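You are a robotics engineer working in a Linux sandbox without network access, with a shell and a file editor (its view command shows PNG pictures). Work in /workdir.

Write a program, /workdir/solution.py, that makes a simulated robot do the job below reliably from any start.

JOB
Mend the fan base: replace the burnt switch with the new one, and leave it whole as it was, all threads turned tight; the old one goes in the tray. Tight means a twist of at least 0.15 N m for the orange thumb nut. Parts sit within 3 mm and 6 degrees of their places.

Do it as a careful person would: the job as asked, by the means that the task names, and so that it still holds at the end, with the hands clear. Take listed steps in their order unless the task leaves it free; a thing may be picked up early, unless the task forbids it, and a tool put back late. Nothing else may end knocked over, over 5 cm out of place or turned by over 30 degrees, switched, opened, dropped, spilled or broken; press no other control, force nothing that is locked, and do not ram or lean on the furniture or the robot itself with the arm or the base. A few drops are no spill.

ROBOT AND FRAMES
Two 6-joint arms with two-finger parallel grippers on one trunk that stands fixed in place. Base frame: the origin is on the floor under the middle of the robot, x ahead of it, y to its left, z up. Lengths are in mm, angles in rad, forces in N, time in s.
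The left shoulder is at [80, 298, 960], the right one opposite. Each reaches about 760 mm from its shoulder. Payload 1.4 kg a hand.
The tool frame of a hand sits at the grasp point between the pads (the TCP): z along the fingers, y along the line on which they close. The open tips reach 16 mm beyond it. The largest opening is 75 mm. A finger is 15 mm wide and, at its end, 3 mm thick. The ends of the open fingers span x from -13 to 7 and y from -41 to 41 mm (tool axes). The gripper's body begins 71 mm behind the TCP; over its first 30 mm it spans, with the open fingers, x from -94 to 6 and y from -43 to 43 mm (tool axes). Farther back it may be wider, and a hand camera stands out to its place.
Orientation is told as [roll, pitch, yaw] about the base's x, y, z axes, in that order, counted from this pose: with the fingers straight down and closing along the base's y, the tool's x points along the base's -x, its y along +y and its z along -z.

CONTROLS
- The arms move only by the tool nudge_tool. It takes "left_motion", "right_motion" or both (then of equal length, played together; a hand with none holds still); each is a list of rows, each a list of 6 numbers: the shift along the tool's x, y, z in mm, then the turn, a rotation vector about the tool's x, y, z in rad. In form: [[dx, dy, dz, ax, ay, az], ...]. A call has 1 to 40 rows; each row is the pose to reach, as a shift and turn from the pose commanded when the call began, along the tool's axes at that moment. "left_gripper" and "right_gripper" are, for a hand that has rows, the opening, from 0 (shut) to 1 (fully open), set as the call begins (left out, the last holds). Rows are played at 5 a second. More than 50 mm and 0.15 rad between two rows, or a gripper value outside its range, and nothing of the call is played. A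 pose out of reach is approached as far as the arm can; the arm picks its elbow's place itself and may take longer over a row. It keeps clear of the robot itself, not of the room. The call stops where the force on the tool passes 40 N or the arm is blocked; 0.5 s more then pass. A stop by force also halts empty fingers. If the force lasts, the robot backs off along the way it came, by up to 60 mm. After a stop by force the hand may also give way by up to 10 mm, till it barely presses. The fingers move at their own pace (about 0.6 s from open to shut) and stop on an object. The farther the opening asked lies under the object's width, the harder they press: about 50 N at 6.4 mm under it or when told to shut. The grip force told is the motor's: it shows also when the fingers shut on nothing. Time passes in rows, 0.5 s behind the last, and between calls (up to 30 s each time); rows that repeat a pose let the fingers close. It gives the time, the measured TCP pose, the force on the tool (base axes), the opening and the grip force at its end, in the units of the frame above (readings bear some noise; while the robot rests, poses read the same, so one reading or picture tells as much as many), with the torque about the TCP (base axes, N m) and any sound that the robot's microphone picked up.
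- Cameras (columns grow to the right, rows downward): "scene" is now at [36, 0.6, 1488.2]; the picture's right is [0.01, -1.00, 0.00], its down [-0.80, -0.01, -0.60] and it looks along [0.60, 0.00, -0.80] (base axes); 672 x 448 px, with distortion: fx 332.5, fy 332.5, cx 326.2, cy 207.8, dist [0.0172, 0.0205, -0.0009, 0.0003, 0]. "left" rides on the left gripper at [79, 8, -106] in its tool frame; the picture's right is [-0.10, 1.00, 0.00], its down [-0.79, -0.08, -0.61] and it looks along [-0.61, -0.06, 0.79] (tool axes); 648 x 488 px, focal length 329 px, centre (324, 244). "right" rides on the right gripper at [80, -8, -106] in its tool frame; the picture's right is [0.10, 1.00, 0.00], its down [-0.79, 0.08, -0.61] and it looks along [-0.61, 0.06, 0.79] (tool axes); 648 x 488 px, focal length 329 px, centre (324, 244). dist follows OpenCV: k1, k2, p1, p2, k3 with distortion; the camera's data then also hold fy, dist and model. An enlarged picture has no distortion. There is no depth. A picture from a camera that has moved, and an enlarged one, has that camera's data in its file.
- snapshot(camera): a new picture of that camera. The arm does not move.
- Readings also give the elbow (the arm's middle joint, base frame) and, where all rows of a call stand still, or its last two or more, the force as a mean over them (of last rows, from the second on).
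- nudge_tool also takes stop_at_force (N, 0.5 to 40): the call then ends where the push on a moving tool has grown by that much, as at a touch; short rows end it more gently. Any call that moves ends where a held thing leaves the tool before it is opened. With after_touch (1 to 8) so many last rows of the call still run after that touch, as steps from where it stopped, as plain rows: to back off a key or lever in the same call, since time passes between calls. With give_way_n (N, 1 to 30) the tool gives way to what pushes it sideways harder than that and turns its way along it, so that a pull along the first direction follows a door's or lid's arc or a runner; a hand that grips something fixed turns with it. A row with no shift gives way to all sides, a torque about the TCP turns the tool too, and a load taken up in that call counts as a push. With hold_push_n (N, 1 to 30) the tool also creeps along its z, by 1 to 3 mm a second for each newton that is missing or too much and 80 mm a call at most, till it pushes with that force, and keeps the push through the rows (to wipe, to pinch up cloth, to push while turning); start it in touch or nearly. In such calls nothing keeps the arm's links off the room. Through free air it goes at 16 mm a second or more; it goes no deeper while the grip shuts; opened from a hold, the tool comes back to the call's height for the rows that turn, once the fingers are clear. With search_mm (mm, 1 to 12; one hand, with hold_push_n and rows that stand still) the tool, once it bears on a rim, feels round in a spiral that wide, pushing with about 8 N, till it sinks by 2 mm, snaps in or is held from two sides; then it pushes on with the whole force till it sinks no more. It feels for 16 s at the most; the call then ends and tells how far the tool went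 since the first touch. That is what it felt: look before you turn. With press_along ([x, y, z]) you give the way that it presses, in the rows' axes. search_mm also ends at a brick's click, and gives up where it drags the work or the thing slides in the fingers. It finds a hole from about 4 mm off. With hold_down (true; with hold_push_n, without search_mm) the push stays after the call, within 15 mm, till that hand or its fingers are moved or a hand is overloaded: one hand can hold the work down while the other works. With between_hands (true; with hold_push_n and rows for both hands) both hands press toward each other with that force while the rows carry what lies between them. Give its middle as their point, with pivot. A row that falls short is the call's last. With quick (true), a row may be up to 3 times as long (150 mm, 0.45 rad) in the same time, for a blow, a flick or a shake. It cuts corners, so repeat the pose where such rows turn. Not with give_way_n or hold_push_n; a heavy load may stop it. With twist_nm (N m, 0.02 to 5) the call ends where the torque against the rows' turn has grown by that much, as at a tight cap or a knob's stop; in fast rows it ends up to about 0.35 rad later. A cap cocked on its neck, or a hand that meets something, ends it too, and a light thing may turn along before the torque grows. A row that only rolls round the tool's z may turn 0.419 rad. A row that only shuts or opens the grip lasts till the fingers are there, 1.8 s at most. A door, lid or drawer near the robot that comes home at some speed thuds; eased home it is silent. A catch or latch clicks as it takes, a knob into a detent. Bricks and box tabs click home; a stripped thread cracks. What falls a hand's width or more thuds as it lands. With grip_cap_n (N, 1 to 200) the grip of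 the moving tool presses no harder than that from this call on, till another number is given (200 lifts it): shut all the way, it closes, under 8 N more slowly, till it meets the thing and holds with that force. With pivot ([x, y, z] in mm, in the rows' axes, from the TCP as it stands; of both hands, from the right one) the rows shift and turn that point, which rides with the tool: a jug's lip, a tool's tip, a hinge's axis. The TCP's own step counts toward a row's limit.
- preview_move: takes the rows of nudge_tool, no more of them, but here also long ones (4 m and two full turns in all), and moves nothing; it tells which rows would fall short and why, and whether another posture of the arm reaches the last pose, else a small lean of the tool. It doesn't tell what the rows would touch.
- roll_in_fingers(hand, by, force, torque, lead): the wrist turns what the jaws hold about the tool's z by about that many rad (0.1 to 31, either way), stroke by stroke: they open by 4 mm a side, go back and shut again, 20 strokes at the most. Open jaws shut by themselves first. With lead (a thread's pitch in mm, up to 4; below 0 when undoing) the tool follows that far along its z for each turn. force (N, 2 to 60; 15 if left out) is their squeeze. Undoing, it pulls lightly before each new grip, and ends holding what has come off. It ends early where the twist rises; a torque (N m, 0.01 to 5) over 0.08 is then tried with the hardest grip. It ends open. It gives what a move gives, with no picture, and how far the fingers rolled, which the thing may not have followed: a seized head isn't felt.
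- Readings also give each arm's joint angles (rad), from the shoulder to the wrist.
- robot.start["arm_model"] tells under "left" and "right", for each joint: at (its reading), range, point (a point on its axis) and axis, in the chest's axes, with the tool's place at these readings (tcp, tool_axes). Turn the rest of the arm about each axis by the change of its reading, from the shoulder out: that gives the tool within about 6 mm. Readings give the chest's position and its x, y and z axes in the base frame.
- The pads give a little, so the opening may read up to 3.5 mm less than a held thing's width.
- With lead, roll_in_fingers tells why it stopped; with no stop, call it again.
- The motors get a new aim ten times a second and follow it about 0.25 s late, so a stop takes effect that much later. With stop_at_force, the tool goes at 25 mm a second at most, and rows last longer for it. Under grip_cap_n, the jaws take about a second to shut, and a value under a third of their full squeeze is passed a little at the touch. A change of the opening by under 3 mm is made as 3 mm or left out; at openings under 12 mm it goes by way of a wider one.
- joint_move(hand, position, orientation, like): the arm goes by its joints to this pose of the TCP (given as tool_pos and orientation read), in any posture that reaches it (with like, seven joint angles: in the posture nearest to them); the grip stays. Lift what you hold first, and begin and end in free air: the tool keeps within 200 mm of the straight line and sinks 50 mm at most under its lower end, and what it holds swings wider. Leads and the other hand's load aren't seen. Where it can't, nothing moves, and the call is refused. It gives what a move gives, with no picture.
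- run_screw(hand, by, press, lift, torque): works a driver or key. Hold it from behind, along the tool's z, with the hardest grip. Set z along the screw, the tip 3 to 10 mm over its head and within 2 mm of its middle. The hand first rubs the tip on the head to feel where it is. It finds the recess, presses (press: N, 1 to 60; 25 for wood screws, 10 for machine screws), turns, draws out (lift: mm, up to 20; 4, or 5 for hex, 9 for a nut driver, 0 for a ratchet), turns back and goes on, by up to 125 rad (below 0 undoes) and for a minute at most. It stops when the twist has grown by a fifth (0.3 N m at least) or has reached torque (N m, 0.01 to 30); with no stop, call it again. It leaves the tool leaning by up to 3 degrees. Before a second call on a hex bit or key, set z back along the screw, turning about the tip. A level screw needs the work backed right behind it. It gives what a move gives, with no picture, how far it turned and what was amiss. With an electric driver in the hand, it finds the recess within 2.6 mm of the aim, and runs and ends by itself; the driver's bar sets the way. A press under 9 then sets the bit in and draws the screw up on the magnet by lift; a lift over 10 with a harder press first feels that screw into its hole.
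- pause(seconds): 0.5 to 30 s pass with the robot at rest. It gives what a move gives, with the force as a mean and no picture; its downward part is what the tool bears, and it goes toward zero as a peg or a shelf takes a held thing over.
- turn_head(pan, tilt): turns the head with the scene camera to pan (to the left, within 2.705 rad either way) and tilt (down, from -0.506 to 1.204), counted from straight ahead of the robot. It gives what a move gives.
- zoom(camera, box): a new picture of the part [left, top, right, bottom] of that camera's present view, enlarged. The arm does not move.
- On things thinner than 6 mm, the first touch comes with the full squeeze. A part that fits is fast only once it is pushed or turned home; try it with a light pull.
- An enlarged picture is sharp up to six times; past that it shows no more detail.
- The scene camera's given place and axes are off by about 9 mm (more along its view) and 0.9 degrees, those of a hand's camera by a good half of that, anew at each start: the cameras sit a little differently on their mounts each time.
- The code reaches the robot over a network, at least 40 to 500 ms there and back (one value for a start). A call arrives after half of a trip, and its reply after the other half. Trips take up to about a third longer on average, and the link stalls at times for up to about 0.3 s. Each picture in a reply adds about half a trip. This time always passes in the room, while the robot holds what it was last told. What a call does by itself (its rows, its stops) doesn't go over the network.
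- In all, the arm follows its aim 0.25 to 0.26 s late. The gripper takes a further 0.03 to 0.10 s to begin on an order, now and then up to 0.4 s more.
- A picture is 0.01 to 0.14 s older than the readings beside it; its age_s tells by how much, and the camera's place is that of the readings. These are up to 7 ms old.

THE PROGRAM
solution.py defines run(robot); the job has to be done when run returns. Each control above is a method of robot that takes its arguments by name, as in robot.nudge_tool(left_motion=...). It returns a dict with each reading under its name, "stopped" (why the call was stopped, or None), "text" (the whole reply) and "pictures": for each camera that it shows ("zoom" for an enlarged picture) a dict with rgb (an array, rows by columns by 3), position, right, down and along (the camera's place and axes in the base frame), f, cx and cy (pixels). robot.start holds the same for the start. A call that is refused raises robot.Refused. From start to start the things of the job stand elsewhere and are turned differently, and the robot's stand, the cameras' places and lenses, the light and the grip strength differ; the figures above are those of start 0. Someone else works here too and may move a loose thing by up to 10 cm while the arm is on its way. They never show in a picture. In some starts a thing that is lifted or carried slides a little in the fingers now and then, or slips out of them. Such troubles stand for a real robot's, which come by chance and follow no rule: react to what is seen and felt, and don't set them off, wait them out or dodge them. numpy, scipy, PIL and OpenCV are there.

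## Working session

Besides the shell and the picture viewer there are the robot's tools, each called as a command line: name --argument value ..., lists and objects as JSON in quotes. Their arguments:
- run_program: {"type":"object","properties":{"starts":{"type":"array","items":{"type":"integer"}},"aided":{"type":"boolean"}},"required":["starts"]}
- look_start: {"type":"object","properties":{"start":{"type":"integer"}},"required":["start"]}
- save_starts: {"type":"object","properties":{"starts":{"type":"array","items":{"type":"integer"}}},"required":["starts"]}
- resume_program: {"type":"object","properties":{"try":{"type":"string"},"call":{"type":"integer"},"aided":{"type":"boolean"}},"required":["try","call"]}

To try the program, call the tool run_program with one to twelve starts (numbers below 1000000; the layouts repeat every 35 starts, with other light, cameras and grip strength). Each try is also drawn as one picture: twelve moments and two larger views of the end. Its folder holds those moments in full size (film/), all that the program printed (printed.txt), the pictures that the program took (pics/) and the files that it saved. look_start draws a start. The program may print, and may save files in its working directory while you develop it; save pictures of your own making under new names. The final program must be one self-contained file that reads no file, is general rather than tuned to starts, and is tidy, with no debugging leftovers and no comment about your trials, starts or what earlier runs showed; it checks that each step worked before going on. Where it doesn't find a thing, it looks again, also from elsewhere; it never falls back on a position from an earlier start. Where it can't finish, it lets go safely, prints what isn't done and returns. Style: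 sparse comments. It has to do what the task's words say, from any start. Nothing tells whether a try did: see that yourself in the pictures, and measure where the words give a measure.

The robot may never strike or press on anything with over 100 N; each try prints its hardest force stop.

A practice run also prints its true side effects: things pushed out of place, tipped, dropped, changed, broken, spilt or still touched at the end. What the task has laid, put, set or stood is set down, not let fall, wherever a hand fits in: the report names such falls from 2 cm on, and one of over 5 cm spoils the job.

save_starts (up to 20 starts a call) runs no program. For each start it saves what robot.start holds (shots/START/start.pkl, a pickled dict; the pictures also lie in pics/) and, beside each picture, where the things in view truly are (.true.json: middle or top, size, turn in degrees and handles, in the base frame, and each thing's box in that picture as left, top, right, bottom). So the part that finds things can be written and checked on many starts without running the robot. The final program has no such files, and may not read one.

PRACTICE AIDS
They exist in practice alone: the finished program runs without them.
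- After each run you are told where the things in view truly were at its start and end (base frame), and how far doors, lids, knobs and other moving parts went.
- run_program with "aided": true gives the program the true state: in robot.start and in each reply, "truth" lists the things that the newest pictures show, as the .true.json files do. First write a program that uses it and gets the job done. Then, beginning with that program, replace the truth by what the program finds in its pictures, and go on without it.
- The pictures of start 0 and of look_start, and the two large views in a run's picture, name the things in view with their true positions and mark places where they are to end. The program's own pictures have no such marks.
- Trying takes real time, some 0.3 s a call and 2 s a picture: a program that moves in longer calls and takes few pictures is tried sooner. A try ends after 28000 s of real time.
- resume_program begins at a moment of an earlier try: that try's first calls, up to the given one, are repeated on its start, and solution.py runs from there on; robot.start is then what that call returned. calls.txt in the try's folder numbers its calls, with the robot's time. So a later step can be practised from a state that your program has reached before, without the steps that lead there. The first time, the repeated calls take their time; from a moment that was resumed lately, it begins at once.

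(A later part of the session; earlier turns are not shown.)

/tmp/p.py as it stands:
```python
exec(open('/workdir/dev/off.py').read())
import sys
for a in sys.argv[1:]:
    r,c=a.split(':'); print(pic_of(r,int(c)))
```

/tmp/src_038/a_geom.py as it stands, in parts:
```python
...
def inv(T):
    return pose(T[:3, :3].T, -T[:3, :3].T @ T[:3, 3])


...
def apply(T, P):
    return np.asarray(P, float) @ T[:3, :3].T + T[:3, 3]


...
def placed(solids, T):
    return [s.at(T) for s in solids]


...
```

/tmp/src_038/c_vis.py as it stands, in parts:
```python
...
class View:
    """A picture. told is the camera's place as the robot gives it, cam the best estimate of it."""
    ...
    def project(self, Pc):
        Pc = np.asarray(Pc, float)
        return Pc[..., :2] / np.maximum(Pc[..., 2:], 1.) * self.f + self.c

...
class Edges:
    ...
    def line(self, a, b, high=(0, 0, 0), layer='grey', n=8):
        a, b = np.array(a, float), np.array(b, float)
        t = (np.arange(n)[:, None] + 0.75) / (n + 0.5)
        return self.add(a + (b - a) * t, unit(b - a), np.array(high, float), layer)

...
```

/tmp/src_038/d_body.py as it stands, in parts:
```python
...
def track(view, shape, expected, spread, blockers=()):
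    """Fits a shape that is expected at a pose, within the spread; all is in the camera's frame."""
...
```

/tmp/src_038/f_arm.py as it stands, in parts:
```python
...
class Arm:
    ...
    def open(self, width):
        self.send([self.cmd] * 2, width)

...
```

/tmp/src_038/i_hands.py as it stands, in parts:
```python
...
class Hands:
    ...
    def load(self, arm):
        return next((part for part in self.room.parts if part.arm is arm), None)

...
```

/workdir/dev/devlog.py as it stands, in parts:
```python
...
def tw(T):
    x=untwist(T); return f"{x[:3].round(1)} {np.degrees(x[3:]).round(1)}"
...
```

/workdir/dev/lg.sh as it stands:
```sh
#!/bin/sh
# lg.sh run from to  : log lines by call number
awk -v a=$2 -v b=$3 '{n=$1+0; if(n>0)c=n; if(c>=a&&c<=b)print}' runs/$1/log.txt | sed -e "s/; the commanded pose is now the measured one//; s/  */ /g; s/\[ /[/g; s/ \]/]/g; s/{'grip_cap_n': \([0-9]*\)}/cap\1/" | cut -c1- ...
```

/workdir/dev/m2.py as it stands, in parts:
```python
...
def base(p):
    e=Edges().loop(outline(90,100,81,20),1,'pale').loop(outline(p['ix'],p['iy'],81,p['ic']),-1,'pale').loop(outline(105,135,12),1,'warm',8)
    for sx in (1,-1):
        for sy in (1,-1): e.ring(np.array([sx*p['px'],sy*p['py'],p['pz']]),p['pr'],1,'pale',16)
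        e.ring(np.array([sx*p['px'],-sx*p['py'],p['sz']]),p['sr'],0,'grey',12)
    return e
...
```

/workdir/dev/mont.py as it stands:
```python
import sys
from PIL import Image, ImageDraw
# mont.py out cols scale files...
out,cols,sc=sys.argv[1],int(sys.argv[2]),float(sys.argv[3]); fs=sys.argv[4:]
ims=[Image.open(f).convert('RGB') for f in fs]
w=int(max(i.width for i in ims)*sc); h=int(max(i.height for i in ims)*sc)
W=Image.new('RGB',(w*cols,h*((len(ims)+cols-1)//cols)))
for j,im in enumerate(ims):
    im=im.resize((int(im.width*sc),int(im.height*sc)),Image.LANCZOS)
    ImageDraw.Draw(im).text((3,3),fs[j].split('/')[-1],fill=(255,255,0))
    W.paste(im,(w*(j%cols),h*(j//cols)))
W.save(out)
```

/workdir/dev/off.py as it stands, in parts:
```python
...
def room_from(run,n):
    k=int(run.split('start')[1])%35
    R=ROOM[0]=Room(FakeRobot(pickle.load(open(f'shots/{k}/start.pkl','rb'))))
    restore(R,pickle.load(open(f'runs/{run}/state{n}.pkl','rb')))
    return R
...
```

```bash
cd /workdir; python /tmp/p.py 038_start62:221 038_start62:217 038_start62:225 2>&1 | tail; ls runs/038_start62/ov | head -60 | tr '\n' ' '; cat dev/off.py; cat dev/main.py
```

```text
runs/038_start62/pics/260_zoom.png
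runs/038_start62/pics/255_left.png
runs/038_start62/pics/264_left.png
0007_search.jpg 0010_rec.jpg 0013_sight.jpg 0015_sight.jpg 0016_rec.jpg 0019_sight.jpg 0021_sight.jpg 0023_sight.jpg 0066_measure.jpg 0068_sight.jpg 0069_measure.jpg 0081_sight.jpg 0082_sight.jpg 0084_sight.jpg 0086_sight.jpg 0131_measure.jpg 0133_sight.jpg 0134_measure.jpg 0147_sight.jpg 0148_sight.jpg 0150_sight.jpg 0155_sight.jpg 0167_measure.jpg 0170_measure.jpg 0184_sight.jpg 0186_sight.jpg 0191_sight.jpg 0211_measure.jpg 0217_sight.jpg 0225_sight.jpg 0227_sight.jpg 0231_sight.jpg 0233_sight.jpg 0236_sight.jpg 0239_sight.jpg 0243_sight.jpg 0254_sight.jpg 0257_sight.jpg 0262_sight.jpg 0270_sight.jpg 0272_sight.jpg 0278_sight.jpg 0280_sight.jpg 0283_sight.jpg 0286_sight.jpg 0295_sight.jpg 0298_sight.jpg 0313_sight.jpg 0315_sight.jpg 0321_sight.jpg 0323_sight.jpg 0326_sight.jpg 0329_sight.jpg 0338_sight.jpg 0341_sight.jpg 0356_sight.jpg 0358_sight.jpg 0364_sight.jpg 0366_sight.jpg 0369_sight.jpg exec(open('/workdir/dev/mock.py').read().split("if __name"+"__")[0])
def room_from(run,n):
    k=int(run.split('start')[1])%35
    R=ROOM[0]=Room(FakeRobot(pickle.load(open(f'shots/{k}/start.pkl','rb'))))
    restore(R,pickle.load(open(f'runs/{run}/state{n}.pkl','rb')))
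    return R
def pic_of(run,c):
    calls=[int(l.split()[0]) for l in open(f'runs/{run}/calls.txt') if l.split()[-1] in('snapshot','zoom')]
    pics=sorted((f for f in glob.glob(f'runs/{run}/pics/*.png') if not os.path.basename(f).startswith('000')),key=lambda f:int(os.path.basename(f).split('_')[0]))
    calls=calls[-len(pics):]
    return pics[calls.index(c)]
def run(robot):
    robot=Counted(robot); t0=time.process_time()
    R=ROOM[0]=Room(robot); J=Repair(R); first=0; truth_frame(robot)
    if RESUME:
        d=pickle.load(open(RESUME,'rb')); restore(R,d); resync_all(R); first=d['step']
    try:
        for k,(name,*step) in enumerate(J.steps()):
            if k<first: continue
            if k>=LAST: break
            log('=====',k,name)
            J.insist(*step,tries=TRIES)
            checkpoint(k+1)
        J.insist(J.withdraw,tries=3)
        print('done',CALLS[0],'troubles',TROUBLES)
    except Exception as e:
        log(traceback.format_exc()); print('failed',k,CALLS[0],repr(e),TROUBLES)
    log('cpu',time.process_time()-t0)
```

```bash
cd /workdir; cat src/c_vis.py; cat dev/devlog.py
```

```text
# ---------------------------------------------------------------- pictures

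LAYERS = {'grey': lambda r, g, b: (r + g + b) / 3, 'dark': lambda r, g, b: -np.maximum(np.maximum(r, g), b),
          'pale': lambda r, g, b: np.minimum(r, b), 'orange': lambda r, g, b: r - b, 'blue': lambda r, g, b: b - r,
          'red': lambda r, g, b: r - g}


def ratio(a, b):
    return (a - b) / (a + b + 8)


TINTS = {'blue': lambda r, g, b, white: (ratio(b, r) - 0.16) / 0.07,
         'red': lambda r, g, b, white: (ratio(r, g) - ratio(g, b) - 0.16) / 0.08,
         'orange': lambda r, g, b, white: np.maximum(np.minimum(ratio(g, b) - 0.28, ratio(r, g) - 0.06),
                                                     np.minimum(ratio(r, b) - 0.14, -0.001)) / 0.05,
         'dark': lambda r, g, b, white: (0.5 - np.maximum(r, b) / white) / 0.15}


class View:
    """A picture. told is the camera's place as the robot gives it, cam the best estimate of it."""

    def __init__(self, pic, earlier=None):
        self.rgb = np.ascontiguousarray(pic['rgb'])
        self.f, self.c = float(pic['f']), np.array([pic['cx'], pic['cy']], float) - 0.5
        if pic.get('dist') is not None:
            lens = np.array([[self.f, 0, self.c[0]], [0, pic.get('fy', self.f), self.c[1]], [0, 0, 1]])
            flat = lens.copy()
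            flat[1, 1] = self.f
            maps = cv2.initUndistortRectifyMap(lens, np.array(pic['dist'], float), None, flat, self.rgb.shape[1::-1], cv2.CV_32FC1)
            self.rgb = cv2.remap(self.rgb, *maps, cv2.INTER_LINEAR, borderMode=cv2.BORDER_REPLICATE)
        self.h, self.w = self.rgb.shape[:2]
        self.channels = cv2.GaussianBlur(self.rgb.astype(np.float32), (0, 0), 0.7).transpose(2, 0, 1)
        self.white = max(np.percentile(self.channels.max(0), 85), 0.8 * earlier.white if earlier else 1)
        axes = np.c_[pic['right'], pic['down'], pic['along']]
        self.told = pose(Rotation.from_matrix(axes).as_matrix(), pic['position'])
        self.cam = self.told
        self.hand = []
        self.cache = {}

    def project(self, Pc):
        Pc = np.asarray(Pc, float)
        return Pc[..., :2] / np.maximum(Pc[..., 2:], 1.) * self.f + self.c

    def pixel(self, P):
        return self.project(apply(inv(self.cam), P))

    def rays(self, uv):
        uv = (np.asarray(uv, float) - self.c) / self.f
        return np.concatenate([uv, np.ones(uv.shape[:-1] + (1,))], -1)

    def on_plane(self, uv, z):
        d = self.rays(uv) @ self.cam[:3, :3].T
        return self.cam[:3, 3] + d * ((z - self.cam[2, 3]) / np.minimum(d[..., 2:], -1e-3))

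    def inside(self, uv, margin=2):
        return (uv > margin).all(-1) & (uv < np.array([self.w, self.h]) - 1 - margin).all(-1)

    def shows(self, Pc, blockers=()):
        """Which points, given in the camera's frame, are in plain sight and not just beside a nearer thing's outline."""
        seen = self.inside(self.project(Pc)) & (Pc[:, 2] > 10)
        nearer = Pc * (1 - 25 / np.linalg.norm(Pc, axis=1, keepdims=True))
        for s in self.hand:
            seen &= ~s.hides(np.zeros(3), Pc, 0.5)
        for s in blockers:
            seen &= ~s.hides(np.zeros(3), Pc, -0.3) & ~s.hides(np.zeros(3), nearer, 2)
        return seen

    def box(self, P, margin):
        """The part of the picture to enlarge so that it shows these points, with a margin in mm."""
        Pc = apply(inv(self.cam), P)
        uv, size = self.project(Pc), np.array([self.w, self.h])
        share = (np.ptp(uv, axis=0) + 2 * margin * self.f / max(Pc[:, 2].min(), 50)) / size
        half = size * np.clip(share.max(), 1 / 6, 1) / 2
        middle = np.clip((uv.min(0) + uv.max(0)) / 2, half, size - half)
        return [int(round(x)) for x in np.r_[middle - half, middle + half]]

    def layer(self, name):
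        if name not in self.cache:
            self.cache[name] = LAYERS[name](*self.channels)
        return self.cache[name]

    def tint(self, name):
        """From -1 to 1, how surely each pixel has this colour."""
        if (name,) not in self.cache:
            self.cache[name, ] = np.clip(TINTS[name](*self.channels, self.white), -1, 1).astype(np.float32)
        return self.cache[name, ]

    def mask(self, solids, grow=0):
        """The pixels that solids in the room cover."""
        mask = np.zeros((self.h, self.w), np.uint8)
        for s in placed(solids, inv(self.cam)):
            if s.corners[:, 2].min() > 1:
                cv2.fillConvexPoly(mask, cv2.convexHull(self.project(s.corners).round().astype(np.int32)), 1)
            else:
                coarse = np.moveaxis(np.mgrid[0:self.h:4, 0:self.w:4][::-1], 0, 2) + 1.5
                mask |= cv2.resize(np.isfinite(s.entry(np.zeros(3), self.rays(coarse))).astype(np.uint8), (self.w, self.h))
        return cv2.dilate(mask, np.ones((2 * grow + 1,) * 2, np.uint8)) > 0

    def slopes(self, name, blur):
        if (name, blur) not in self.cache:
            im = cv2.GaussianBlur(self.layer(name), (0, 0), blur)
            g = np.dstack([cv2.Sobel(im, cv2.CV_32F, 1, 0), cv2.Sobel(im, cv2.CV_32F, 0, 1)]) * (blur / 8)
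            self.cache[name, blur] = g / (np.linalg.norm(g, axis=2, keepdims=True) + 4)
        return self.cache[name, blur]

    def sample(self, name, uv):
        uv = np.asarray(uv, np.float32)
        flat = uv.reshape(-1, uv.shape[-2], 2)
        return cv2.remap(self.layer(name), flat[..., 0], flat[..., 1], cv2.INTER_LINEAR,
                         borderMode=cv2.BORDER_REPLICATE).reshape(uv.shape[:-1])


class Edges:
    """Points along a thing's edges: place, direction, the side on which the layer is higher, and that layer."""

    def __init__(self):
        self.P, self.D, self.B, self.layer = np.zeros((0, 3)), np.zeros((0, 3)), np.zeros((0, 3)), np.zeros(0, 'U6')

    def add(self, P, D, B, layer):
        self.P = np.r_[self.P, P]
        self.D = np.r_[self.D, np.broadcast_to(D, P.shape)]
        self.B = np.r_[self.B, np.broadcast_to(B, P.shape)]
        self.layer = np.r_[self.layer, np.broadcast_to(layer, len(P))]
        return self

    def line(self, a, b, high=(0, 0, 0), layer='grey', n=8):
        a, b = np.array(a, float), np.array(b, float)
        t = (np.arange(n)[:, None] + 0.75) / (n + 0.5)
        return self.add(a + (b - a) * t, unit(b - a), np.array(high, float), layer)

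    def loop(self, corners, inward, layer='grey', step=4.):
        """A level outline; inward is 1 if the inside is higher, -1 if lower, 0 if it may be either."""
        for a, b in zip(corners, np.roll(corners, -1, 0)):
            self.line(a, b, inward * np.cross(UP, unit(b - a)), layer, max(2, int(np.linalg.norm(b - a) / step + 0.3)))
        return self

    def ring(self, middle, r, inward, layer='grey', n=24):
        a = np.arange(n) * 2 * np.pi / n
        out = np.c_[np.cos(a), np.sin(a), 0 * a]
        return self.add(middle + r * out, np.cross(UP, out), -inward * out, layer)

    def join(self, other, T=np.eye(4)):
        return self.add(apply(T, other.P), other.D @ T[:3, :3].T, other.B @ T[:3, :3].T, other.layer)

    def only(self, keep):
        return Edges().add(self.P[keep], self.D[keep], self.B[keep], self.layer[keep])

    def thinned(self, most):
        return self.only(np.arange(len(self.P)) % (1 + len(self.P) // most) == 0)

    def seen(self, view, T, blockers=()):
        """The part in plain sight, with the thing at T and the blockers in the camera's frame."""
        return self.only(view.shows(apply(T, self.P), blockers))


def edge_normals(view, e, T):
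    Pc = apply(T, e.P)
    t = view.project(Pc + e.D @ T[:3, :3].T * 0.1) - view.project(Pc)
    return np.c_[-t[:, 1], t[:, 0]] / np.maximum(np.linalg.norm(t, axis=1, keepdims=True), 1e-9)


def edge_motion(view, e, T, n):
    """How far each point moves across its edge in the picture for each part of a twist."""
    Pc = apply(T, e.P)
    G = np.c_[n, -(n * Pc[:, :2]).sum(1) / Pc[:, 2]] * (view.f / Pc[:, 2:]) @ T[:3, :3]
    return np.c_[G, np.cross(e.P, G)]


def match_edges(view, e, T, reach):
    """For each point: the best step in the picture within reach, the edge's normal and a weight."""
    Pc, n = apply(T, e.P), edge_normals(view, e, T)
    uv, t = view.project(Pc), n[:, ::-1] * [1, -1]
    sign = np.sign(((view.project(Pc + e.B @ T[:3, :3].T * 0.1) - uv) * n).sum(1))[:, None]
    s = span(np.ceil(reach) + 1, 0.5)
    grid = uv[:, None, None] + span(1.5, 1.5)[:, None, None] * t[:, None, None] + s[:, None] * n[:, None, None]
    profile = np.zeros((len(uv), len(s)))
    for name in set(e.layer):
        profile[e.layer == name] = view.sample(name, grid[e.layer == name]).mean(1)
    g, s = profile[:, 2:] - profile[:, :-2], s[1:-1]
    g = np.where(sign == 0, np.abs(g), g * sign) * view.inside(uv)[:, None]
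    peak = np.zeros_like(g)
    peak[:, 1:-1] = g[:, 1:-1] * ((g[:, 1:-1] >= g[:, :-2]) & (g[:, 1:-1] > g[:, 2:]) & (g[:, 1:-1] > 2))
    i, j = np.arange(len(g)), np.argmax(np.sqrt(np.abs(peak)) * np.exp(-0.5 * (s / reach) ** 2), 1)
    top, j = peak[i, j], np.clip(j, 1, len(s) - 2)
    a, b, c = g[i, j - 1], g[i, j], g[i, j + 1]
    off = s[j] + np.clip(0.25 * (a - c) / np.minimum(a - 2 * b + c, -1e-6), -0.5, 0.5)
    return uv + n * off[:, None], n, top / (top + 8.)


class Fit:
    """Moves a model (T takes it to the camera's frame) onto the picture's edges.

    spread is the covariance of the twist from the pose that was expected."""

    def __init__(self, view, e, T, reaches, spread, expected=None):
        expected = T if expected is None else expected
        stiff = np.linalg.inv(np.diag(np.square(spread)) if np.ndim(spread) == 1 else spread)
        self.T, self.share, self.count, self.info = T, 0., 0, np.zeros((6, 6))
        if len(e.P) < 6:
            return
        for reach in reaches:
            q, n, w = match_edges(view, e, T, reach)
            scale = max(0.5, reach / 3)
            for _ in range(3):
                r = ((view.project(apply(T, e.P)) - q) * n).sum(1)
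                J = edge_motion(view, e, T, n)
                weight = w / (1 + (r / scale) ** 2) ** 2 / (4 * scale ** 2)
                self.info = J.T @ (J * weight[:, None])
                T = T @ twist(np.linalg.solve(self.info + stiff, -J.T @ (weight * r) - stiff @ untwist(inv(expected) @ T)))
        self.good = (np.abs(r) < max(0.8, reaches[-1] / 3)) & (w > 0)
        self.T, self.share, self.count = T, self.good.mean(), int(self.good.sum())


def score_poses(view, e, Ts, blur=1.5):
    """How well the model's edges agree with the picture at each of many poses, from 0 to 1."""
    if len(e.P) == 0:
        return np.zeros(len(Ts))
    scores = []
    P, D, B = (x.astype(np.float32) for x in (e.P, e.D, e.B))
    for chunk in np.array_split(np.asarray(Ts, np.float32), 1 + len(Ts) * max(len(P), 16) // 300000):
        Rt = chunk[:, :3, :3].transpose(0, 2, 1)
        Pc, Dc, Bc = P @ Rt + chunk[:, None, :3, 3], D @ Rt, B @ Rt
        xy = Pc[..., :2] / np.maximum(Pc[..., 2:], 1)
        t = Dc[..., :2] - xy * Dc[..., 2:]
        n = t[..., ::-1] * np.float32([-1, 1]) / (np.linalg.norm(t, axis=2, keepdims=True) + 1e-9)
        sign = np.sign((n * (Bc[..., :2] - xy * Bc[..., 2:])).sum(2))
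        uv = (xy * view.f + view.c).astype(np.float32)
        total = 0
        for name in set(e.layer):
            k = e.layer == name
            s = (cv2.remap(view.slopes(name, blur), uv[:, k, 0], uv[:, k, 1], cv2.INTER_LINEAR) * n[:, k]).sum(2)
            total = total + (np.where(sign[:, k] == 0, s, np.maximum(s * sign[:, k], 0)) ** 2).sum(1)
        scores.append(total / len(P))
    return np.concatenate(scores)


def best_pose(view, e, Ts, blur=1.5):
    return Ts[score_poses(view, e.thinned(120), Ts, blur).argmax()]


def finger_edges(width):
    e = Edges()
    for side in (1, -1):
        flip, out = np.array([1, side, 1]), np.array([0, side, 0])
        for a, b, sign, n in [((5.9, 3.45, 11.9), (5.85, 6.88, -7.1), 1, 10), ((6.23, 8.51, -14.1), (6.21, 19.86, -41.1), 1, 14),
                              ((6.57, 0.03, 16), (-4.64, -0.06, 16), -1, 5), ((-4.64, -0.06, 16), (-17.05, 0, 2.9), -1, 8),
                              ((-17.05, 0, 2.9), (-31.94, 0.94, -14.1), -1, 12)]:
            e.line(a * flip + out * width / 2, b * flip + out * width / 2, sign * out, n=n)
        e.line((6.57, side * (width / 2 + 0.3), 14.9), (6.57, side * (width / 2 + 2.2), 14.9), UP, n=3)
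    return e


def find_mount(view, hand, width):
    """Where a hand's camera truly sits in the tool frame, from the outline of the fingers."""
    e, told = finger_edges(width), inv(TOLD_MOUNT[hand])
    T = best_pose(view, e, grid_moves(span(14, 1), span(14, 1), span(24, 3)) @ told)
    fit = Fit(view, e, T, [4, 3, 2, 2], (8, 8, 8, .007, .007, .007), told)
    return inv(fit.T), fit.share


import pickle, time, os, traceback
np.set_printoptions(precision=2,suppress=True,linewidth=220)
LOGF=open('log.txt','w')
ROOM=[None]
def log(*a):
    print(*a,file=LOGF,flush=True)
def FF():
    return np.eye(4) if ROOM[0] is None or ROOM[0].base.pose is None else ROOM[0].base.pose
def rel(T):
    return (inv(FF())@T)[:3,3]
def show(T):
    return f"{rel(T).round(1)} tilt {np.degrees(tilt(T)):.1f} yaw {np.degrees(heading(inv(FF())@T)):.1f}"
def tw(T):
    x=untwist(T); return f"{x[:3].round(1)} {np.degrees(x[3:]).round(1)}"
def overlay(tag,view,shape,T):
    if not DRAW: return
    im=np.ascontiguousarray(view.rgb[...,::-1]).copy()
    e=shape.edges(inv(T)[:3,3]).seen(view,T)
    for u in view.project(apply(T,e.P)):
        if np.abs(u).max()<1e4: cv2.circle(im,tuple(int(x) for x in np.round(u*16)),14,(255,0,255),-1,cv2.LINE_AA,4)
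    os.makedirs('ov',exist_ok=True); cv2.imwrite(f'ov/{CALLS[0]:04d}_{tag}.jpg',im)
DRAW=True
CALLS=[0]; TROUBLES=[]
def trace(kind,*a):
    c=f'{CALLS[0]:4d}'
    if kind=='send':
        arm,n,grip,opt=a; r=arm.reply
        extra={k:v for k,v in r.items() if not k.startswith(('left_','right_','chest','head p','truth','text','pictures')) and k!='t' and v is not None and 'joints allow' not in k}
        opt={k:v for k,v in opt.items() if 'gripper' not in k}
        log(f"{c} {r['t']:.0f} {arm.hand[0]} n{n}",'' if grip is None else f'g{grip:.0f}',rel(arm.pose).round(1),'lag',(arm.reading[:3,3]-arm.cmd[:3,3]).round(1),np.degrees(rotvec(arm.reading[:3,:3]@arm.cmd[:3,:3].T)).round(1),'F',arm.force.round(1),'M',arm.torque,'w',arm.width,opt or '',extra or '')
    elif kind=='sight':
        arm,view,fit,exp,shape=a
        tool=arm.true_of(view.reading); new=tool@arm.mount@exp@inv(fit.T)@inv(arm.mount)
        name=next((t.name for t in [ROOM[0].base,ROOM[0].tray]+ROOM[0].parts if t.shape is shape),'?')
        log(c,'  sight',name,round(fit.share,2),fit.count,'change',(new[:3,3]-tool[:3,3]).round(1),np.degrees(rotvec(new[:3,:3]@tool[:3,:3].T)).round(2))
        if fit.count: overlay('sight',view,shape,fit.T)
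    elif kind=='measure':
        part,view,fit=a
        log(c,'  measure',part.name,round(fit.share,2),fit.count,'change',tw(part.arm.mount@fit.T@inv(part.in_hand)),true_of(part,view.cam@fit.T)); overlay('measure',view,part.shape,fit.T)
    elif kind=='above':
        part,view,fit=a
        log(c,'  above',part.name,round(fit.share,2),fit.count,show(view.cam@fit.T),'was',show(part.arm.pose@part.in_hand),true_of(part,view.cam@fit.T)); overlay('above',view,part.shape,fit.T)
    elif kind=='hole': log(c,'    hole',round(a[1],2),round(float(a[2]),2))
    elif kind=='matches': log(c,'    likeness',round(a[2],2))
    elif kind=='mount': log(c,'mount',a[0].hand,a[1][:3,3],round(a[2],2))
    elif kind=='search':
        log(c,'search',a[0].name,round(a[1],2),'' if a[2] is None else show(a[2]))
        if a[2] is not None: overlay('search',a[3],a[0].shape,inv(a[3].cam)@a[2])
    elif kind=='recognise':
        part,view,score,T,like,share=a
        log(c,'recognise',part.name,round(like,2),round(share,2),'' if T is None else show(T)+true_of(part,T))
        if T is not None: overlay('rec',view,part.shape,inv(view.cam)@T)
    elif kind=='plan':
        plan,cost,arm,G,w,op=a; T=plan.part.pose@G
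        log(c,'PLAN',plan.part.name,'from',show(plan.part.pose),arm.hand,'width',w,op,'roll',round(np.degrees(T[2,1])),'lean',round(np.degrees(np.arcsin(-T[2,0]))),'cost',round(cost,2),'stops' if plan.stops is not None else '')
    elif kind=='trouble': log(c,'TROUBLE',a[0]); TROUBLES.append(CALLS[0])
    elif kind=='checkpoint': checkpoint(*a)
    else: log(c,kind.upper(),*[show(x) if isinstance(x,np.ndarray) and x.shape==(4,4) else x for x in a])
TRUTH=[None]; TF=[None]
TNAME={'near':'orange thumb nut','far':'orange thumb nut','cover':'cover','battery':'carrier','burnt':'burnt','new':'new switch'}
def truth_frame(robot):
    for t in robot.start.get('truth') or []:
        if t['name']=='black base cover': TF[0]=pose(rz((t['yaw']+90)*DEG),t['centre'][:2]+[740])
def true_of(part,T):
    if TRUTH[0] is None or TF[0] is None: return ''
    mine=apply(inv(FF())@T,part.shape.middle)
    c=[(apply(inv(TF[0]),t['centre']),t) for t in TRUTH[0] if TNAME[part.name.split()[0]] in t['name'] and 'centre' in t]
    if not c: return ''
    p,t=min(c,key=lambda x:np.linalg.norm(x[0]-mine))
    return f" TRUE {p.round(1)} t{t.get('tilt')} err {(mine-p).round(1)}"
class Counted:
    def __init__(s,robot): s._r=robot
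    def __getattr__(s,k):
        v=getattr(s._r,k)
        if k in('start','Refused'): return v
        def f(*a,**kw):
            r=v(*a,**kw); CALLS[0]+=1
            if 'truth' in r and k in('snapshot','zoom'): TRUTH[0]=r['truth']
            return r
        return f
PK=('pose','home','in_hand','width','seated','lost','turns','doubt')
def all_parts(R): return R.parts
def dump(R):
    return dict(calls=CALLS[0],head=R.head,table=R.table,bare=np.packbits(R.bare),top=np.packbits(R.top),tf=TF[0],things=[t.pose for t in (R.base,R.tray,R.leaflet)],
        clutter=[t.solids[0].corners for t in R.clutter],frame={k:v for k,v in R.frame.__dict__.items() if k in('f','c','h','w','told','cam','white')},
        parts=[dict({k:getattr(p,k,None) for k in PK},arm=p.arm and p.arm.hand,reserved=[s.corners for s in p.reserved]) for p in all_parts(R)],
        arms=[{k:v for k,v in A.__dict__.items() if k not in('robot','reply','frame')} for A in R.arms],
        frames=[{k:v for k,v in A.frame.__dict__.items() if k in('f','c','h','w','told','cam','white')} for A in R.arms])
def bare_view(d):
    v=View.__new__(View); v.white=150; v.__dict__.update(d); return v
def restore(R,d):
    TF[0]=d.get('tf'); CALLS[0]=d['calls']; R.head,R.table=d['head'],d['table']; n=R.bare.size
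    R.bare,R.top=(np.unpackbits(d[k])[:n].reshape(R.bare.shape)>0 for k in('bare','top'))
    for t,T in zip((R.base,R.tray,R.leaflet),d['things']): t.pose=T
    for c in d['clutter']: R.add_clutter(Solid(c))
    if len(d['parts'])==8: d['parts']=d['parts'][:3]+d['parts'][5:]
    R.frame=bare_view(d['frame'])
    for A,s,f in zip(R.arms,d['arms'],d['frames']): A.__dict__.update(s); A.frame=bare_view(f)
    for p,s in zip(all_parts(R),d['parts']):
        p.__dict__.update({k:v for k,v in s.items() if v is not None or k not in('turns','doubt')}); p.arm=next((A for A in R.arms if A.hand==s['arm']),None); p.reserved=[Solid(c) for c in s['reserved']]
def resync_all(R):
    for A in R.arms: A.take(R.robot.start); A.resync()
def checkpoint(step):
    log('CHECKPOINT',step,'call',CALLS[0]); pickle.dump(dict(dump(ROOM[0]),step=step),open(f'state{step}.pkl','wb'))
```

View /workdir/runs/038_start62/pics/260_zoom.png

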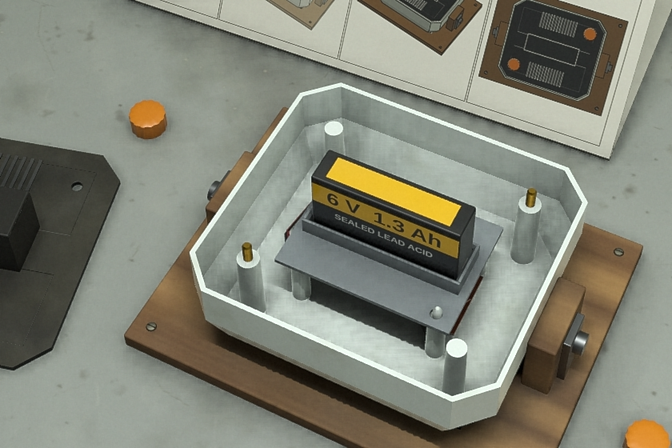

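View /workdir/runs/038_start62/pics/264_left.png

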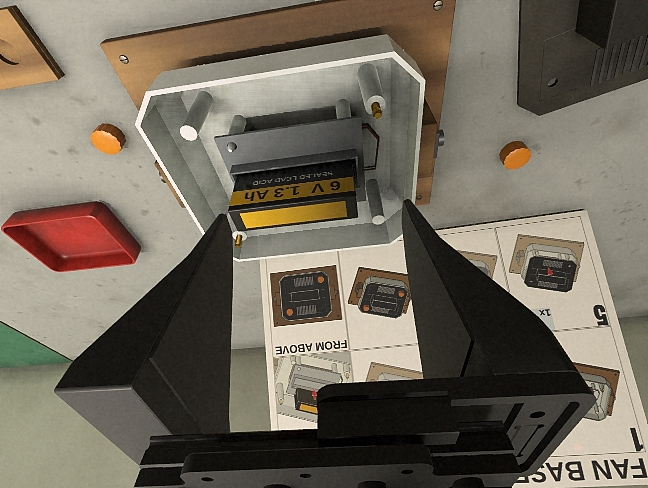

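```bash
cd /workdir; cat dev/mock.py | head -60; cat dev/t12.py; cat runs/038_start62/pics/260_zoom.json; cat dev/io_.py; grep -c . runs/038_start52/log.txt; grep -n "battery\|likeness" runs/038_start52/log.txt | grep -A1 "battery" | cut -c1-150 | head -70
```

```text
exec(open('/workdir/dev/lib.py').read())
import time,io,os
src=open('/workdir/dev/devlog.py').read().replace("open('log.txt','w')","io.StringIO()")
exec(src)
DRAW=False
VERB=len(sys.argv)>1 and sys.argv[1]=='v'
notes=[]
def trace(kind,*a):
    if kind=='plan':
        plan,cost,arm,G,w,op=a; T=plan.part.pose@G; var='' if np.abs(plan.part.grips-G).max((1,2)).min()<1e-6 and op==plan.part.opening(w) else 'V'
        notes.append(f"{plan.part.name.split()[0][:4]}:{arm.hand[0]}{var}{np.degrees(np.arcsin(-T[2,0])):.0f}({cost:.1f})")
    elif kind=='place': notes.append(f">{rel(a[1])[0]:.0f},{rel(a[1])[1]:.0f}"+('' if a[2] else '*'))
    elif kind=='trouble': notes.append(f'!!{a[0]}')
def send(s,commands,grip=None,**o):
    s.resting=False; s.cmd=s.reading=commands[-1]; s.rowsum=getattr(s,'rowsum',0)+len(commands)
    if grip is not None: s.width=grip
Arm.send=send
def sink(s,T,depth,push,**k):
    p=next(p for p in ROOM[0].parts if p.arm is s); s.force=np.array([0,0,push+.1]); s.heard='snap'
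    d=8 if depth==30 else min(depth,max((s.pose@p.in_hand)[2,3]-p.home[2,3],0))
    s.follow([raised(s.pose,-d)]); return s.pose
Arm.sink=sink
Arm.feel_in=lambda s:None
Arm.relax=lambda s,*a:None
def orient(s,arm,view=None): arm.fixed_at=arm.pose; return True
Hands.orient=orient
def _loc(s,arm,p,w): s.room.note_seat(p); p.lost=False; return True
Hands.locate=_loc
Hands.measure=lambda s,*a:True
Hands.observe_from_above=lambda s,*a:True
def grasp(s,arm,part,width): arm.width=width
Hands.check_grip=grasp
Arm.pull=lambda s,f: f>10 or any(n.turns>5.5 and n.lost for n in ROOM[0].nuts)
Hands.locate_tray=lambda s,a:np.eye(4)
Repair.tighten=lambda s,*a:True
_turn=Repair.turn
def turn(s,nut,arm,stroke,f,**k):
    m=_turn(s,nut,arm,stroke,f,**k); return m[:-1] if k and nut.turns<0 else m
Repair.turn=turn
_sf=stroke_for
def stroke_for(room,nut):
    a,st=_sf(room,nut); notes.append(f"{nut.name[:3]}:{a.hand[0]}{np.degrees(np.arcsin(-st[0][2,0])):.0f}/{8*(len(st)-1)}"); return a,st
def truth_of(k):
    tr={}
    for f in glob.glob(f'shots/{k}/pics/*.true.json'):
        d=json.load(open(f)); d=d if isinstance(d,list) else d.get('things',d)
        for t in d: tr[t['name']]=t
    return tr
def room_of(k):
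    R=ROOM[0]=Room(FakeRobot(pickle.load(open(f'shots/{k}/start.pkl','rb'))))
    tr=truth_of(k); c=tr['black base cover']; F=pose(rz((c['yaw']+90)*DEG),c['centre'][:2]+[740])
    like=k if k<12 else 5 if c['yaw']<-100 else 0
    restore(R,pickle.load(open(f'runs/016_start{like}/state1.pkl','rb')))
    E=F@inv(R.base.pose); new=E@R.new.pose
    P=np.dstack(np.meshgrid(MAP_X,MAP_Y,[740.],indexing='ij')).reshape(len(MAP_X),-1,3)
    if k<12:
        back=cells(apply(inv(E),P)); R.bare,R.top=R.bare[back],R.top[back]
        for t in [R.tray,R.leaflet]+R.clutter: t.pose=E@t.pose
    else:
        Q=apply(inv(F),P); R.top=(Q[...,0]>-232)&(Q[...,0]<440)&(Q[...,1]>-590)&(Q[...,1]<610)&(P[...,0]>195)
exec(open('/workdir/dev/off.py').read())
# search coverage mock: where does the hand go when the switch is never seen
R=room_from('032_start42',1); J=Repair(R)
for A in R.arms: A.cmd=A.reading=forward(A.hand,Q_REST); A.resting=True
R.new.pose=None; R.new.lost=True
f=glob.glob('runs/032_start42/pics/011_scene.png')[0]; v=View(load(f)); v.cam=v.told@R.head
R.face=lambda p:v
blank=load('runs/032_start42/pics/016_left.png'); blank['rgb']=np.full_like(blank['rgb'],128)
def pic(s,box=None):
    w=View(blank); w.reading=s.reading; w.cam=s.pose@s.mount; w.hand=placed(hand_solids(s.width),inv(s.mount)); return w
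Arm.picture=pic
la=J.look_at
def look_at(p,part):
    t=time.time(); r=la(p,part); w=J.searched; sw=np.array([[597,115,748.]])+R.base.pose[:3,3]-[480,150,740]
    print(apply(inv(R.base.pose),p).round(), 'cam',rel(w.cam).round(),'switch shown',len(R.unseen(w,part,sw))==0,round(time.time()-t,1)); return r
J.look_at=look_at
try: J.search(R.new)
except Trouble as e: print(e)
{"position": [32.7, 39.9, 1496.6], "right": [0.4527, -0.8917, 0.0], "down": [-0.6537, -0.3319, -0.6801], "along": [0.6064, 0.3079, -0.7331], "f": 1368.9, "cx": 350.0, "cy": 52.8, "age_s": 0.029}import json, numpy as np
from PIL import Image
def load(path):
    path=path.replace('.png','').replace('.json','')
    d=json.load(open(path+'.json'))
    d={k:(np.array(v) if isinstance(v,list) else v) for k,v in d.items()}
    d['rgb']=np.array(Image.open(path+'.png').convert('RGB'))
    return d
965
242:===== 4 take out the battery
243: 214 PLAN battery from [ 0.  0. 63.] tilt 0.0 yaw 0.0 left width 30.6 52.6 roll 0 lean 0 cost 2.5 
269: 240   measure battery 0.5 114 change [-1.5 -0.1  0.3] [ 0.1 -0.4  0.1]  TRUE [ 1. -1. 97.] t0 err [-0.9 -1.6 21.7]
270: 240     likeness 0.36
271: 240 PLACE battery [-81.4 456.7   3. ] tilt 0.0 yaw -165.1 True
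274: 243   measure battery 0.49 113 change [1.1 0.  0.1] [-0.2  1.7 -0. ]  TRUE [-81. 456.  31.] t1 err [-4.1  1.1 20.5]
275: 243     likeness 0.26
293: 261   sight battery 0.47 134 change [3.6 0.1 0.5] [-0.26 -0.1  -0.94]
294: 261     likeness 0.16
295: 261 LOCATED battery [-83.3 456.2   3. ] tilt 0.0 yaw -164.3
324: 286     likeness 0.71
--
459:===== 7 put the battery back
460: 390 PLAN battery from [-83.3 456.2   3. ] tilt 0.0 yaw -164.3 left width 30.6 52.6 roll 0 lean 0 cost 0.04 
463: 393   sight battery 0.43 125 change [ 0.9 -0.8  0.5] [-0.21 -0.15  0.43]
464: 393     likeness 0.14
466: 394 search battery 0.52 [-84.3 457.3   2.7] tilt 0.0 yaw -164.9
472: 400   sight battery 0.42 121 change [ 0.4 -0.2  0.6] [-0.23 -0.15 -0.07]
473: 400     likeness 0.15
475: 401 search battery 0.5 
476: 401 TROUBLE the battery is not to be seen from the hand
483: 407 search battery 0.5 
485: 410 search battery 0.67 [-85.4 450.3   6.1] tilt 0.0 yaw -164.9
486: 410 PLAN battery from [-85.4 450.3   3. ] tilt 0.0 yaw -164.9 left width 30.6 52.6 roll 0 lean 20 cost 0.45 
489: 413   sight battery 0.38 81 change [-2.3 -6.3  1.1] [-0.38 -0.25  0.18]
490: 413     likeness 0.16
492: 414 search battery 0.5 
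493: 414 TROUBLE the battery is not to be seen from the hand
500: 420 search battery 0.53 [-84.9 462.4   1.6] tilt 0.0 yaw -164.5
501: 420 PLAN battery from [-84.9 462.4   3. ] tilt 0.0 yaw -164.5 left width 30.6 52.6 roll 0 lean 20 cost 0.45 
504: 423   sight battery 0.47 96 change [-1.6  4.6  4.3] [ 0.4  -0.44 -0.41]
505: 423     likeness 0.22
506: 423 LOCATED battery [-83.1 460.8   3. ] tilt 0.0 yaw -164.0
513: 430   sight battery 0.44 113 change [-0.3 -1.  -0.5] [-0.16 -0.06  0.06]
514: 430     likeness 0.23
515: 430 LOCATED battery [-83.  461.1   3. ] tilt 0.0 yaw -164.0
531: 446   measure battery 0.48 125 change [ 0.7 -0.2 -3.5] [-0.3 -1.5  0.1]  TRUE [-82. 456.  39.] t0 err [ 0.4  4.1 24.5]
532: 446     likeness 0.16
533: 446 PLACE battery [ 0.  0. 63.] tilt 0.0 yaw 0.0 True
536: 449   measure battery 0.43 112 change [0.9 0.1 2.5] [ 0.1 -3.2 -0.1]  TRUE [ -3.   6. 100.] t3 err [ 0.3  2.1 20. ]
537: 449     likeness 0.4
543: 455   measure battery 0.49 129 change [ 0.  -0.1  0.1] [-0.  -0.   0.1]  TRUE [ 2.  0. 78.] t1 err [-0.6 -0.1 19.5]
544: 455     likeness 0.39
550: 461   measure battery 0.5 144 change [-0.   0.2  0. ] [ 0.3 -0.1  0. ]  TRUE [-1.  1. 76.] t1 err [ 0.2  0.  20. ]
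551: 461     likeness 0.39
558: 468   measure battery 0.46 134 change [ 0. -0. -0.] [ 0. -0.  0.]  TRUE [ 1.  0. 80.] t1 err [-0.3  0.1 19.4]
559: 468     likeness 0.4
568: 476 ENTER battery [-0.1  0.5 61.4] tilt 0.0 yaw -0.0 -1.6350078713900302
575: 483   sight battery 0.45 102 change [0.2 3.2 0. ] [-1.25  0.26  0.78]
576: 483     likeness 0.46
577: 483 LOCATED battery [ 0.2 -1.1 63. ] tilt 1.3 yaw -0.8
578: 483 SEAT battery True 0.0
585: 486     likeness 0.26
```

```bash
cd /workdir; cat > dev/t15.py <<'EOF'
exec(open('/workdir/dev/off.py').read())
R=room_from('038_start62',4)
v=View(load('runs/038_start62/pics/260_zoom.png')); v.cam=v.told@R.head
b=R.battery; back=inv(v.cam)
fit=track(v,b.shape,back@b.home,np.diag(np.square([2,2,2,.02,.02,.02])),placed(R.base.solids,back))
print(fit.share,fit.count,tw(inv(b.home)@v.cam@fit.T))
# unwrap side face x=-12
y,z=np.meshgrid(np.arange(55,-55,-.125),np.arange(56,-6,-.125))
P=np.dstack([0*y-12,y,z]); uv=v.project(apply(fit.T,P)).astype(np.float32)
im=cv2.remap(v.rgb,uv[...,0],uv[...,1],cv2.INTER_CUBIC)
for zz in range(0,56,5): cv2.putText(im,str(zz),(0,int((56-zz)*8)+4),0,.4,(255,0,255)); cv2.line(im,(25,int((56-zz)*8)),(60,int((56-zz)*8)),(255,0,255))
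for yy in range(-50,51,10): cv2.putText(im,str(yy),(int((55-yy)*8),12),0,.4,(255,0,255)); cv2.line(im,(int((55-yy)*8),0),(int((55-yy)*8),25),(255,0,255))
cv2.imwrite('/tmp/u.png',im[...,::-1])
EOF
python dev/t15.py
```

```text
0.6688311688311688 206 [-0.5  0.2 -0.3] [0.5 1.1 0.2]
```

View /tmp/u.png

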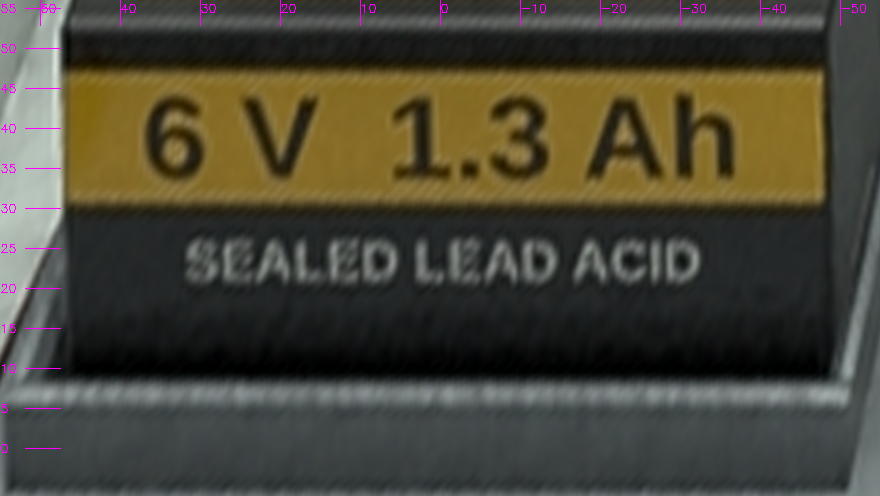

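```bash
cd /workdir; python dev/mont.py /tmp/m.png 2 1 $(python /tmp/p.py 038_start52:393 038_start52:413 038_start52:483 038_start52:240)
```

```text
(no output)
```

View /tmp/m.png

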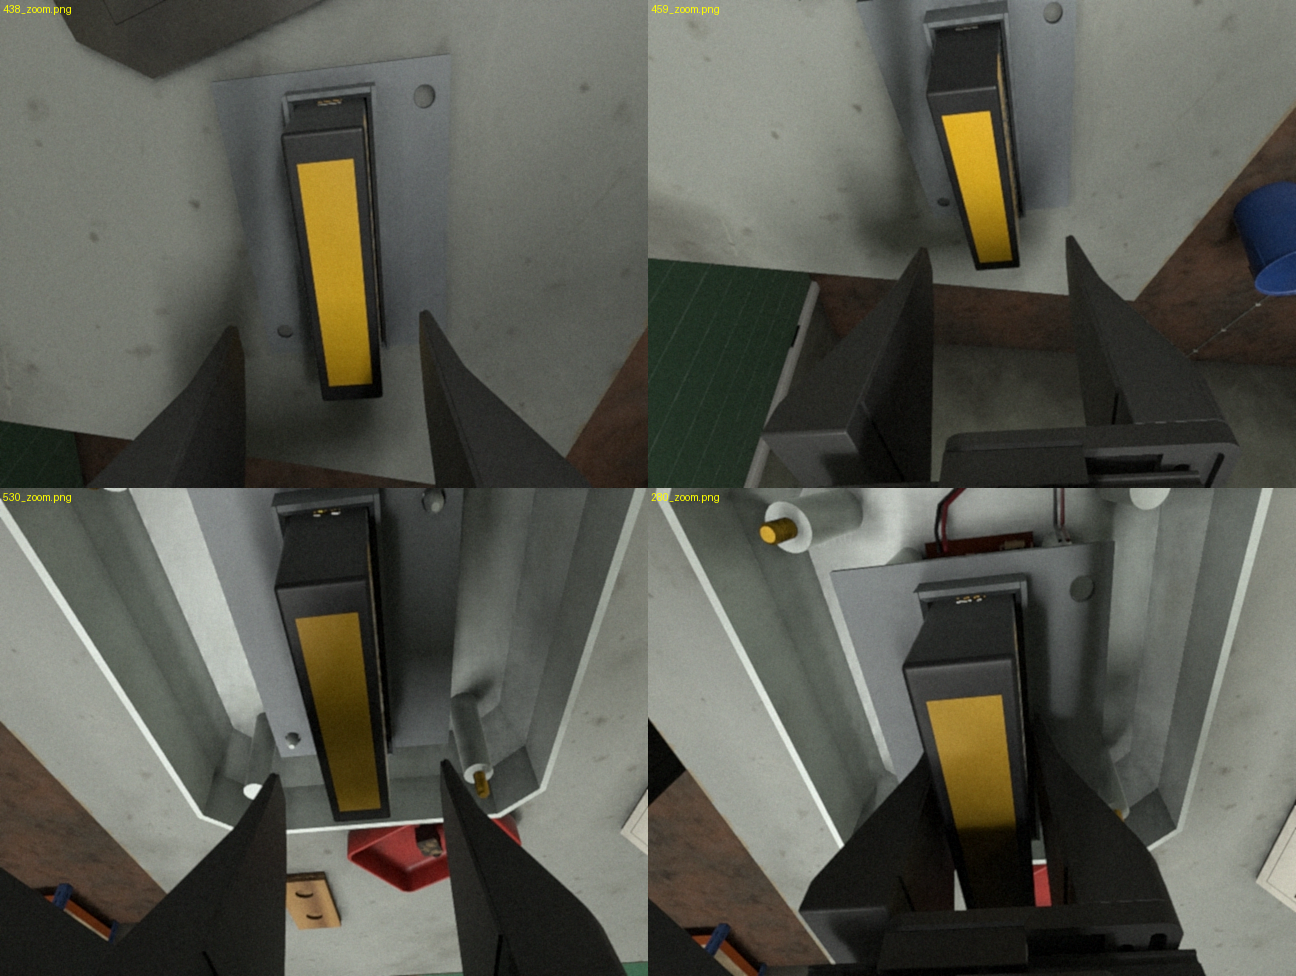

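```bash
cd /workdir; sh dev/lg.sh 038_start52 405 410 100; python - <<'EOF'
import subprocess
from PIL import Image
p=subprocess.check_output('python /tmp/p.py 038_start52:410',shell=True,text=True).split()[0]; print(p)
Image.open(p).resize((1344,896),Image.LANCZOS).save('/tmp/m.png')
EOF
```

```text
 405 844 l n1 [-84.8 460. 80.] lag [0.5 -0.6 -4.2] [-0.2 -0.1 0.2] F [0.9 0.8 -1.] M [0.02 -0.02 0.0
 406 846 l n3 [-84.9 462.3 94.3] lag [0.7 0.1 -3.8] [0. -0. 0.1] F [0.6 -0.6 -0.2] M [-0.01 -0.03 0.
 407 sight fan base 0.0 0 change [-0. 0. 0.] [-0. 0. 0.]
 407 search battery 0.5 
 408 852 l n18 [-166.9 396.7 287.5] lag [3.4 0.3 -1.7] [-0.2 -0.4 0.7] F [0.1 0.5 -0.4] M [-0.01 -0.
 410 search battery 0.67 [-85.4 450.3 6.1] tilt 0.0 yaw -164.9
 410 PLAN battery from [-85.4 450.3 3.] tilt 0.0 yaw -164.9 left width 30.6 52.6 roll 0 lean 20 cost
runs/038_start52/pics/456_scene.png
```

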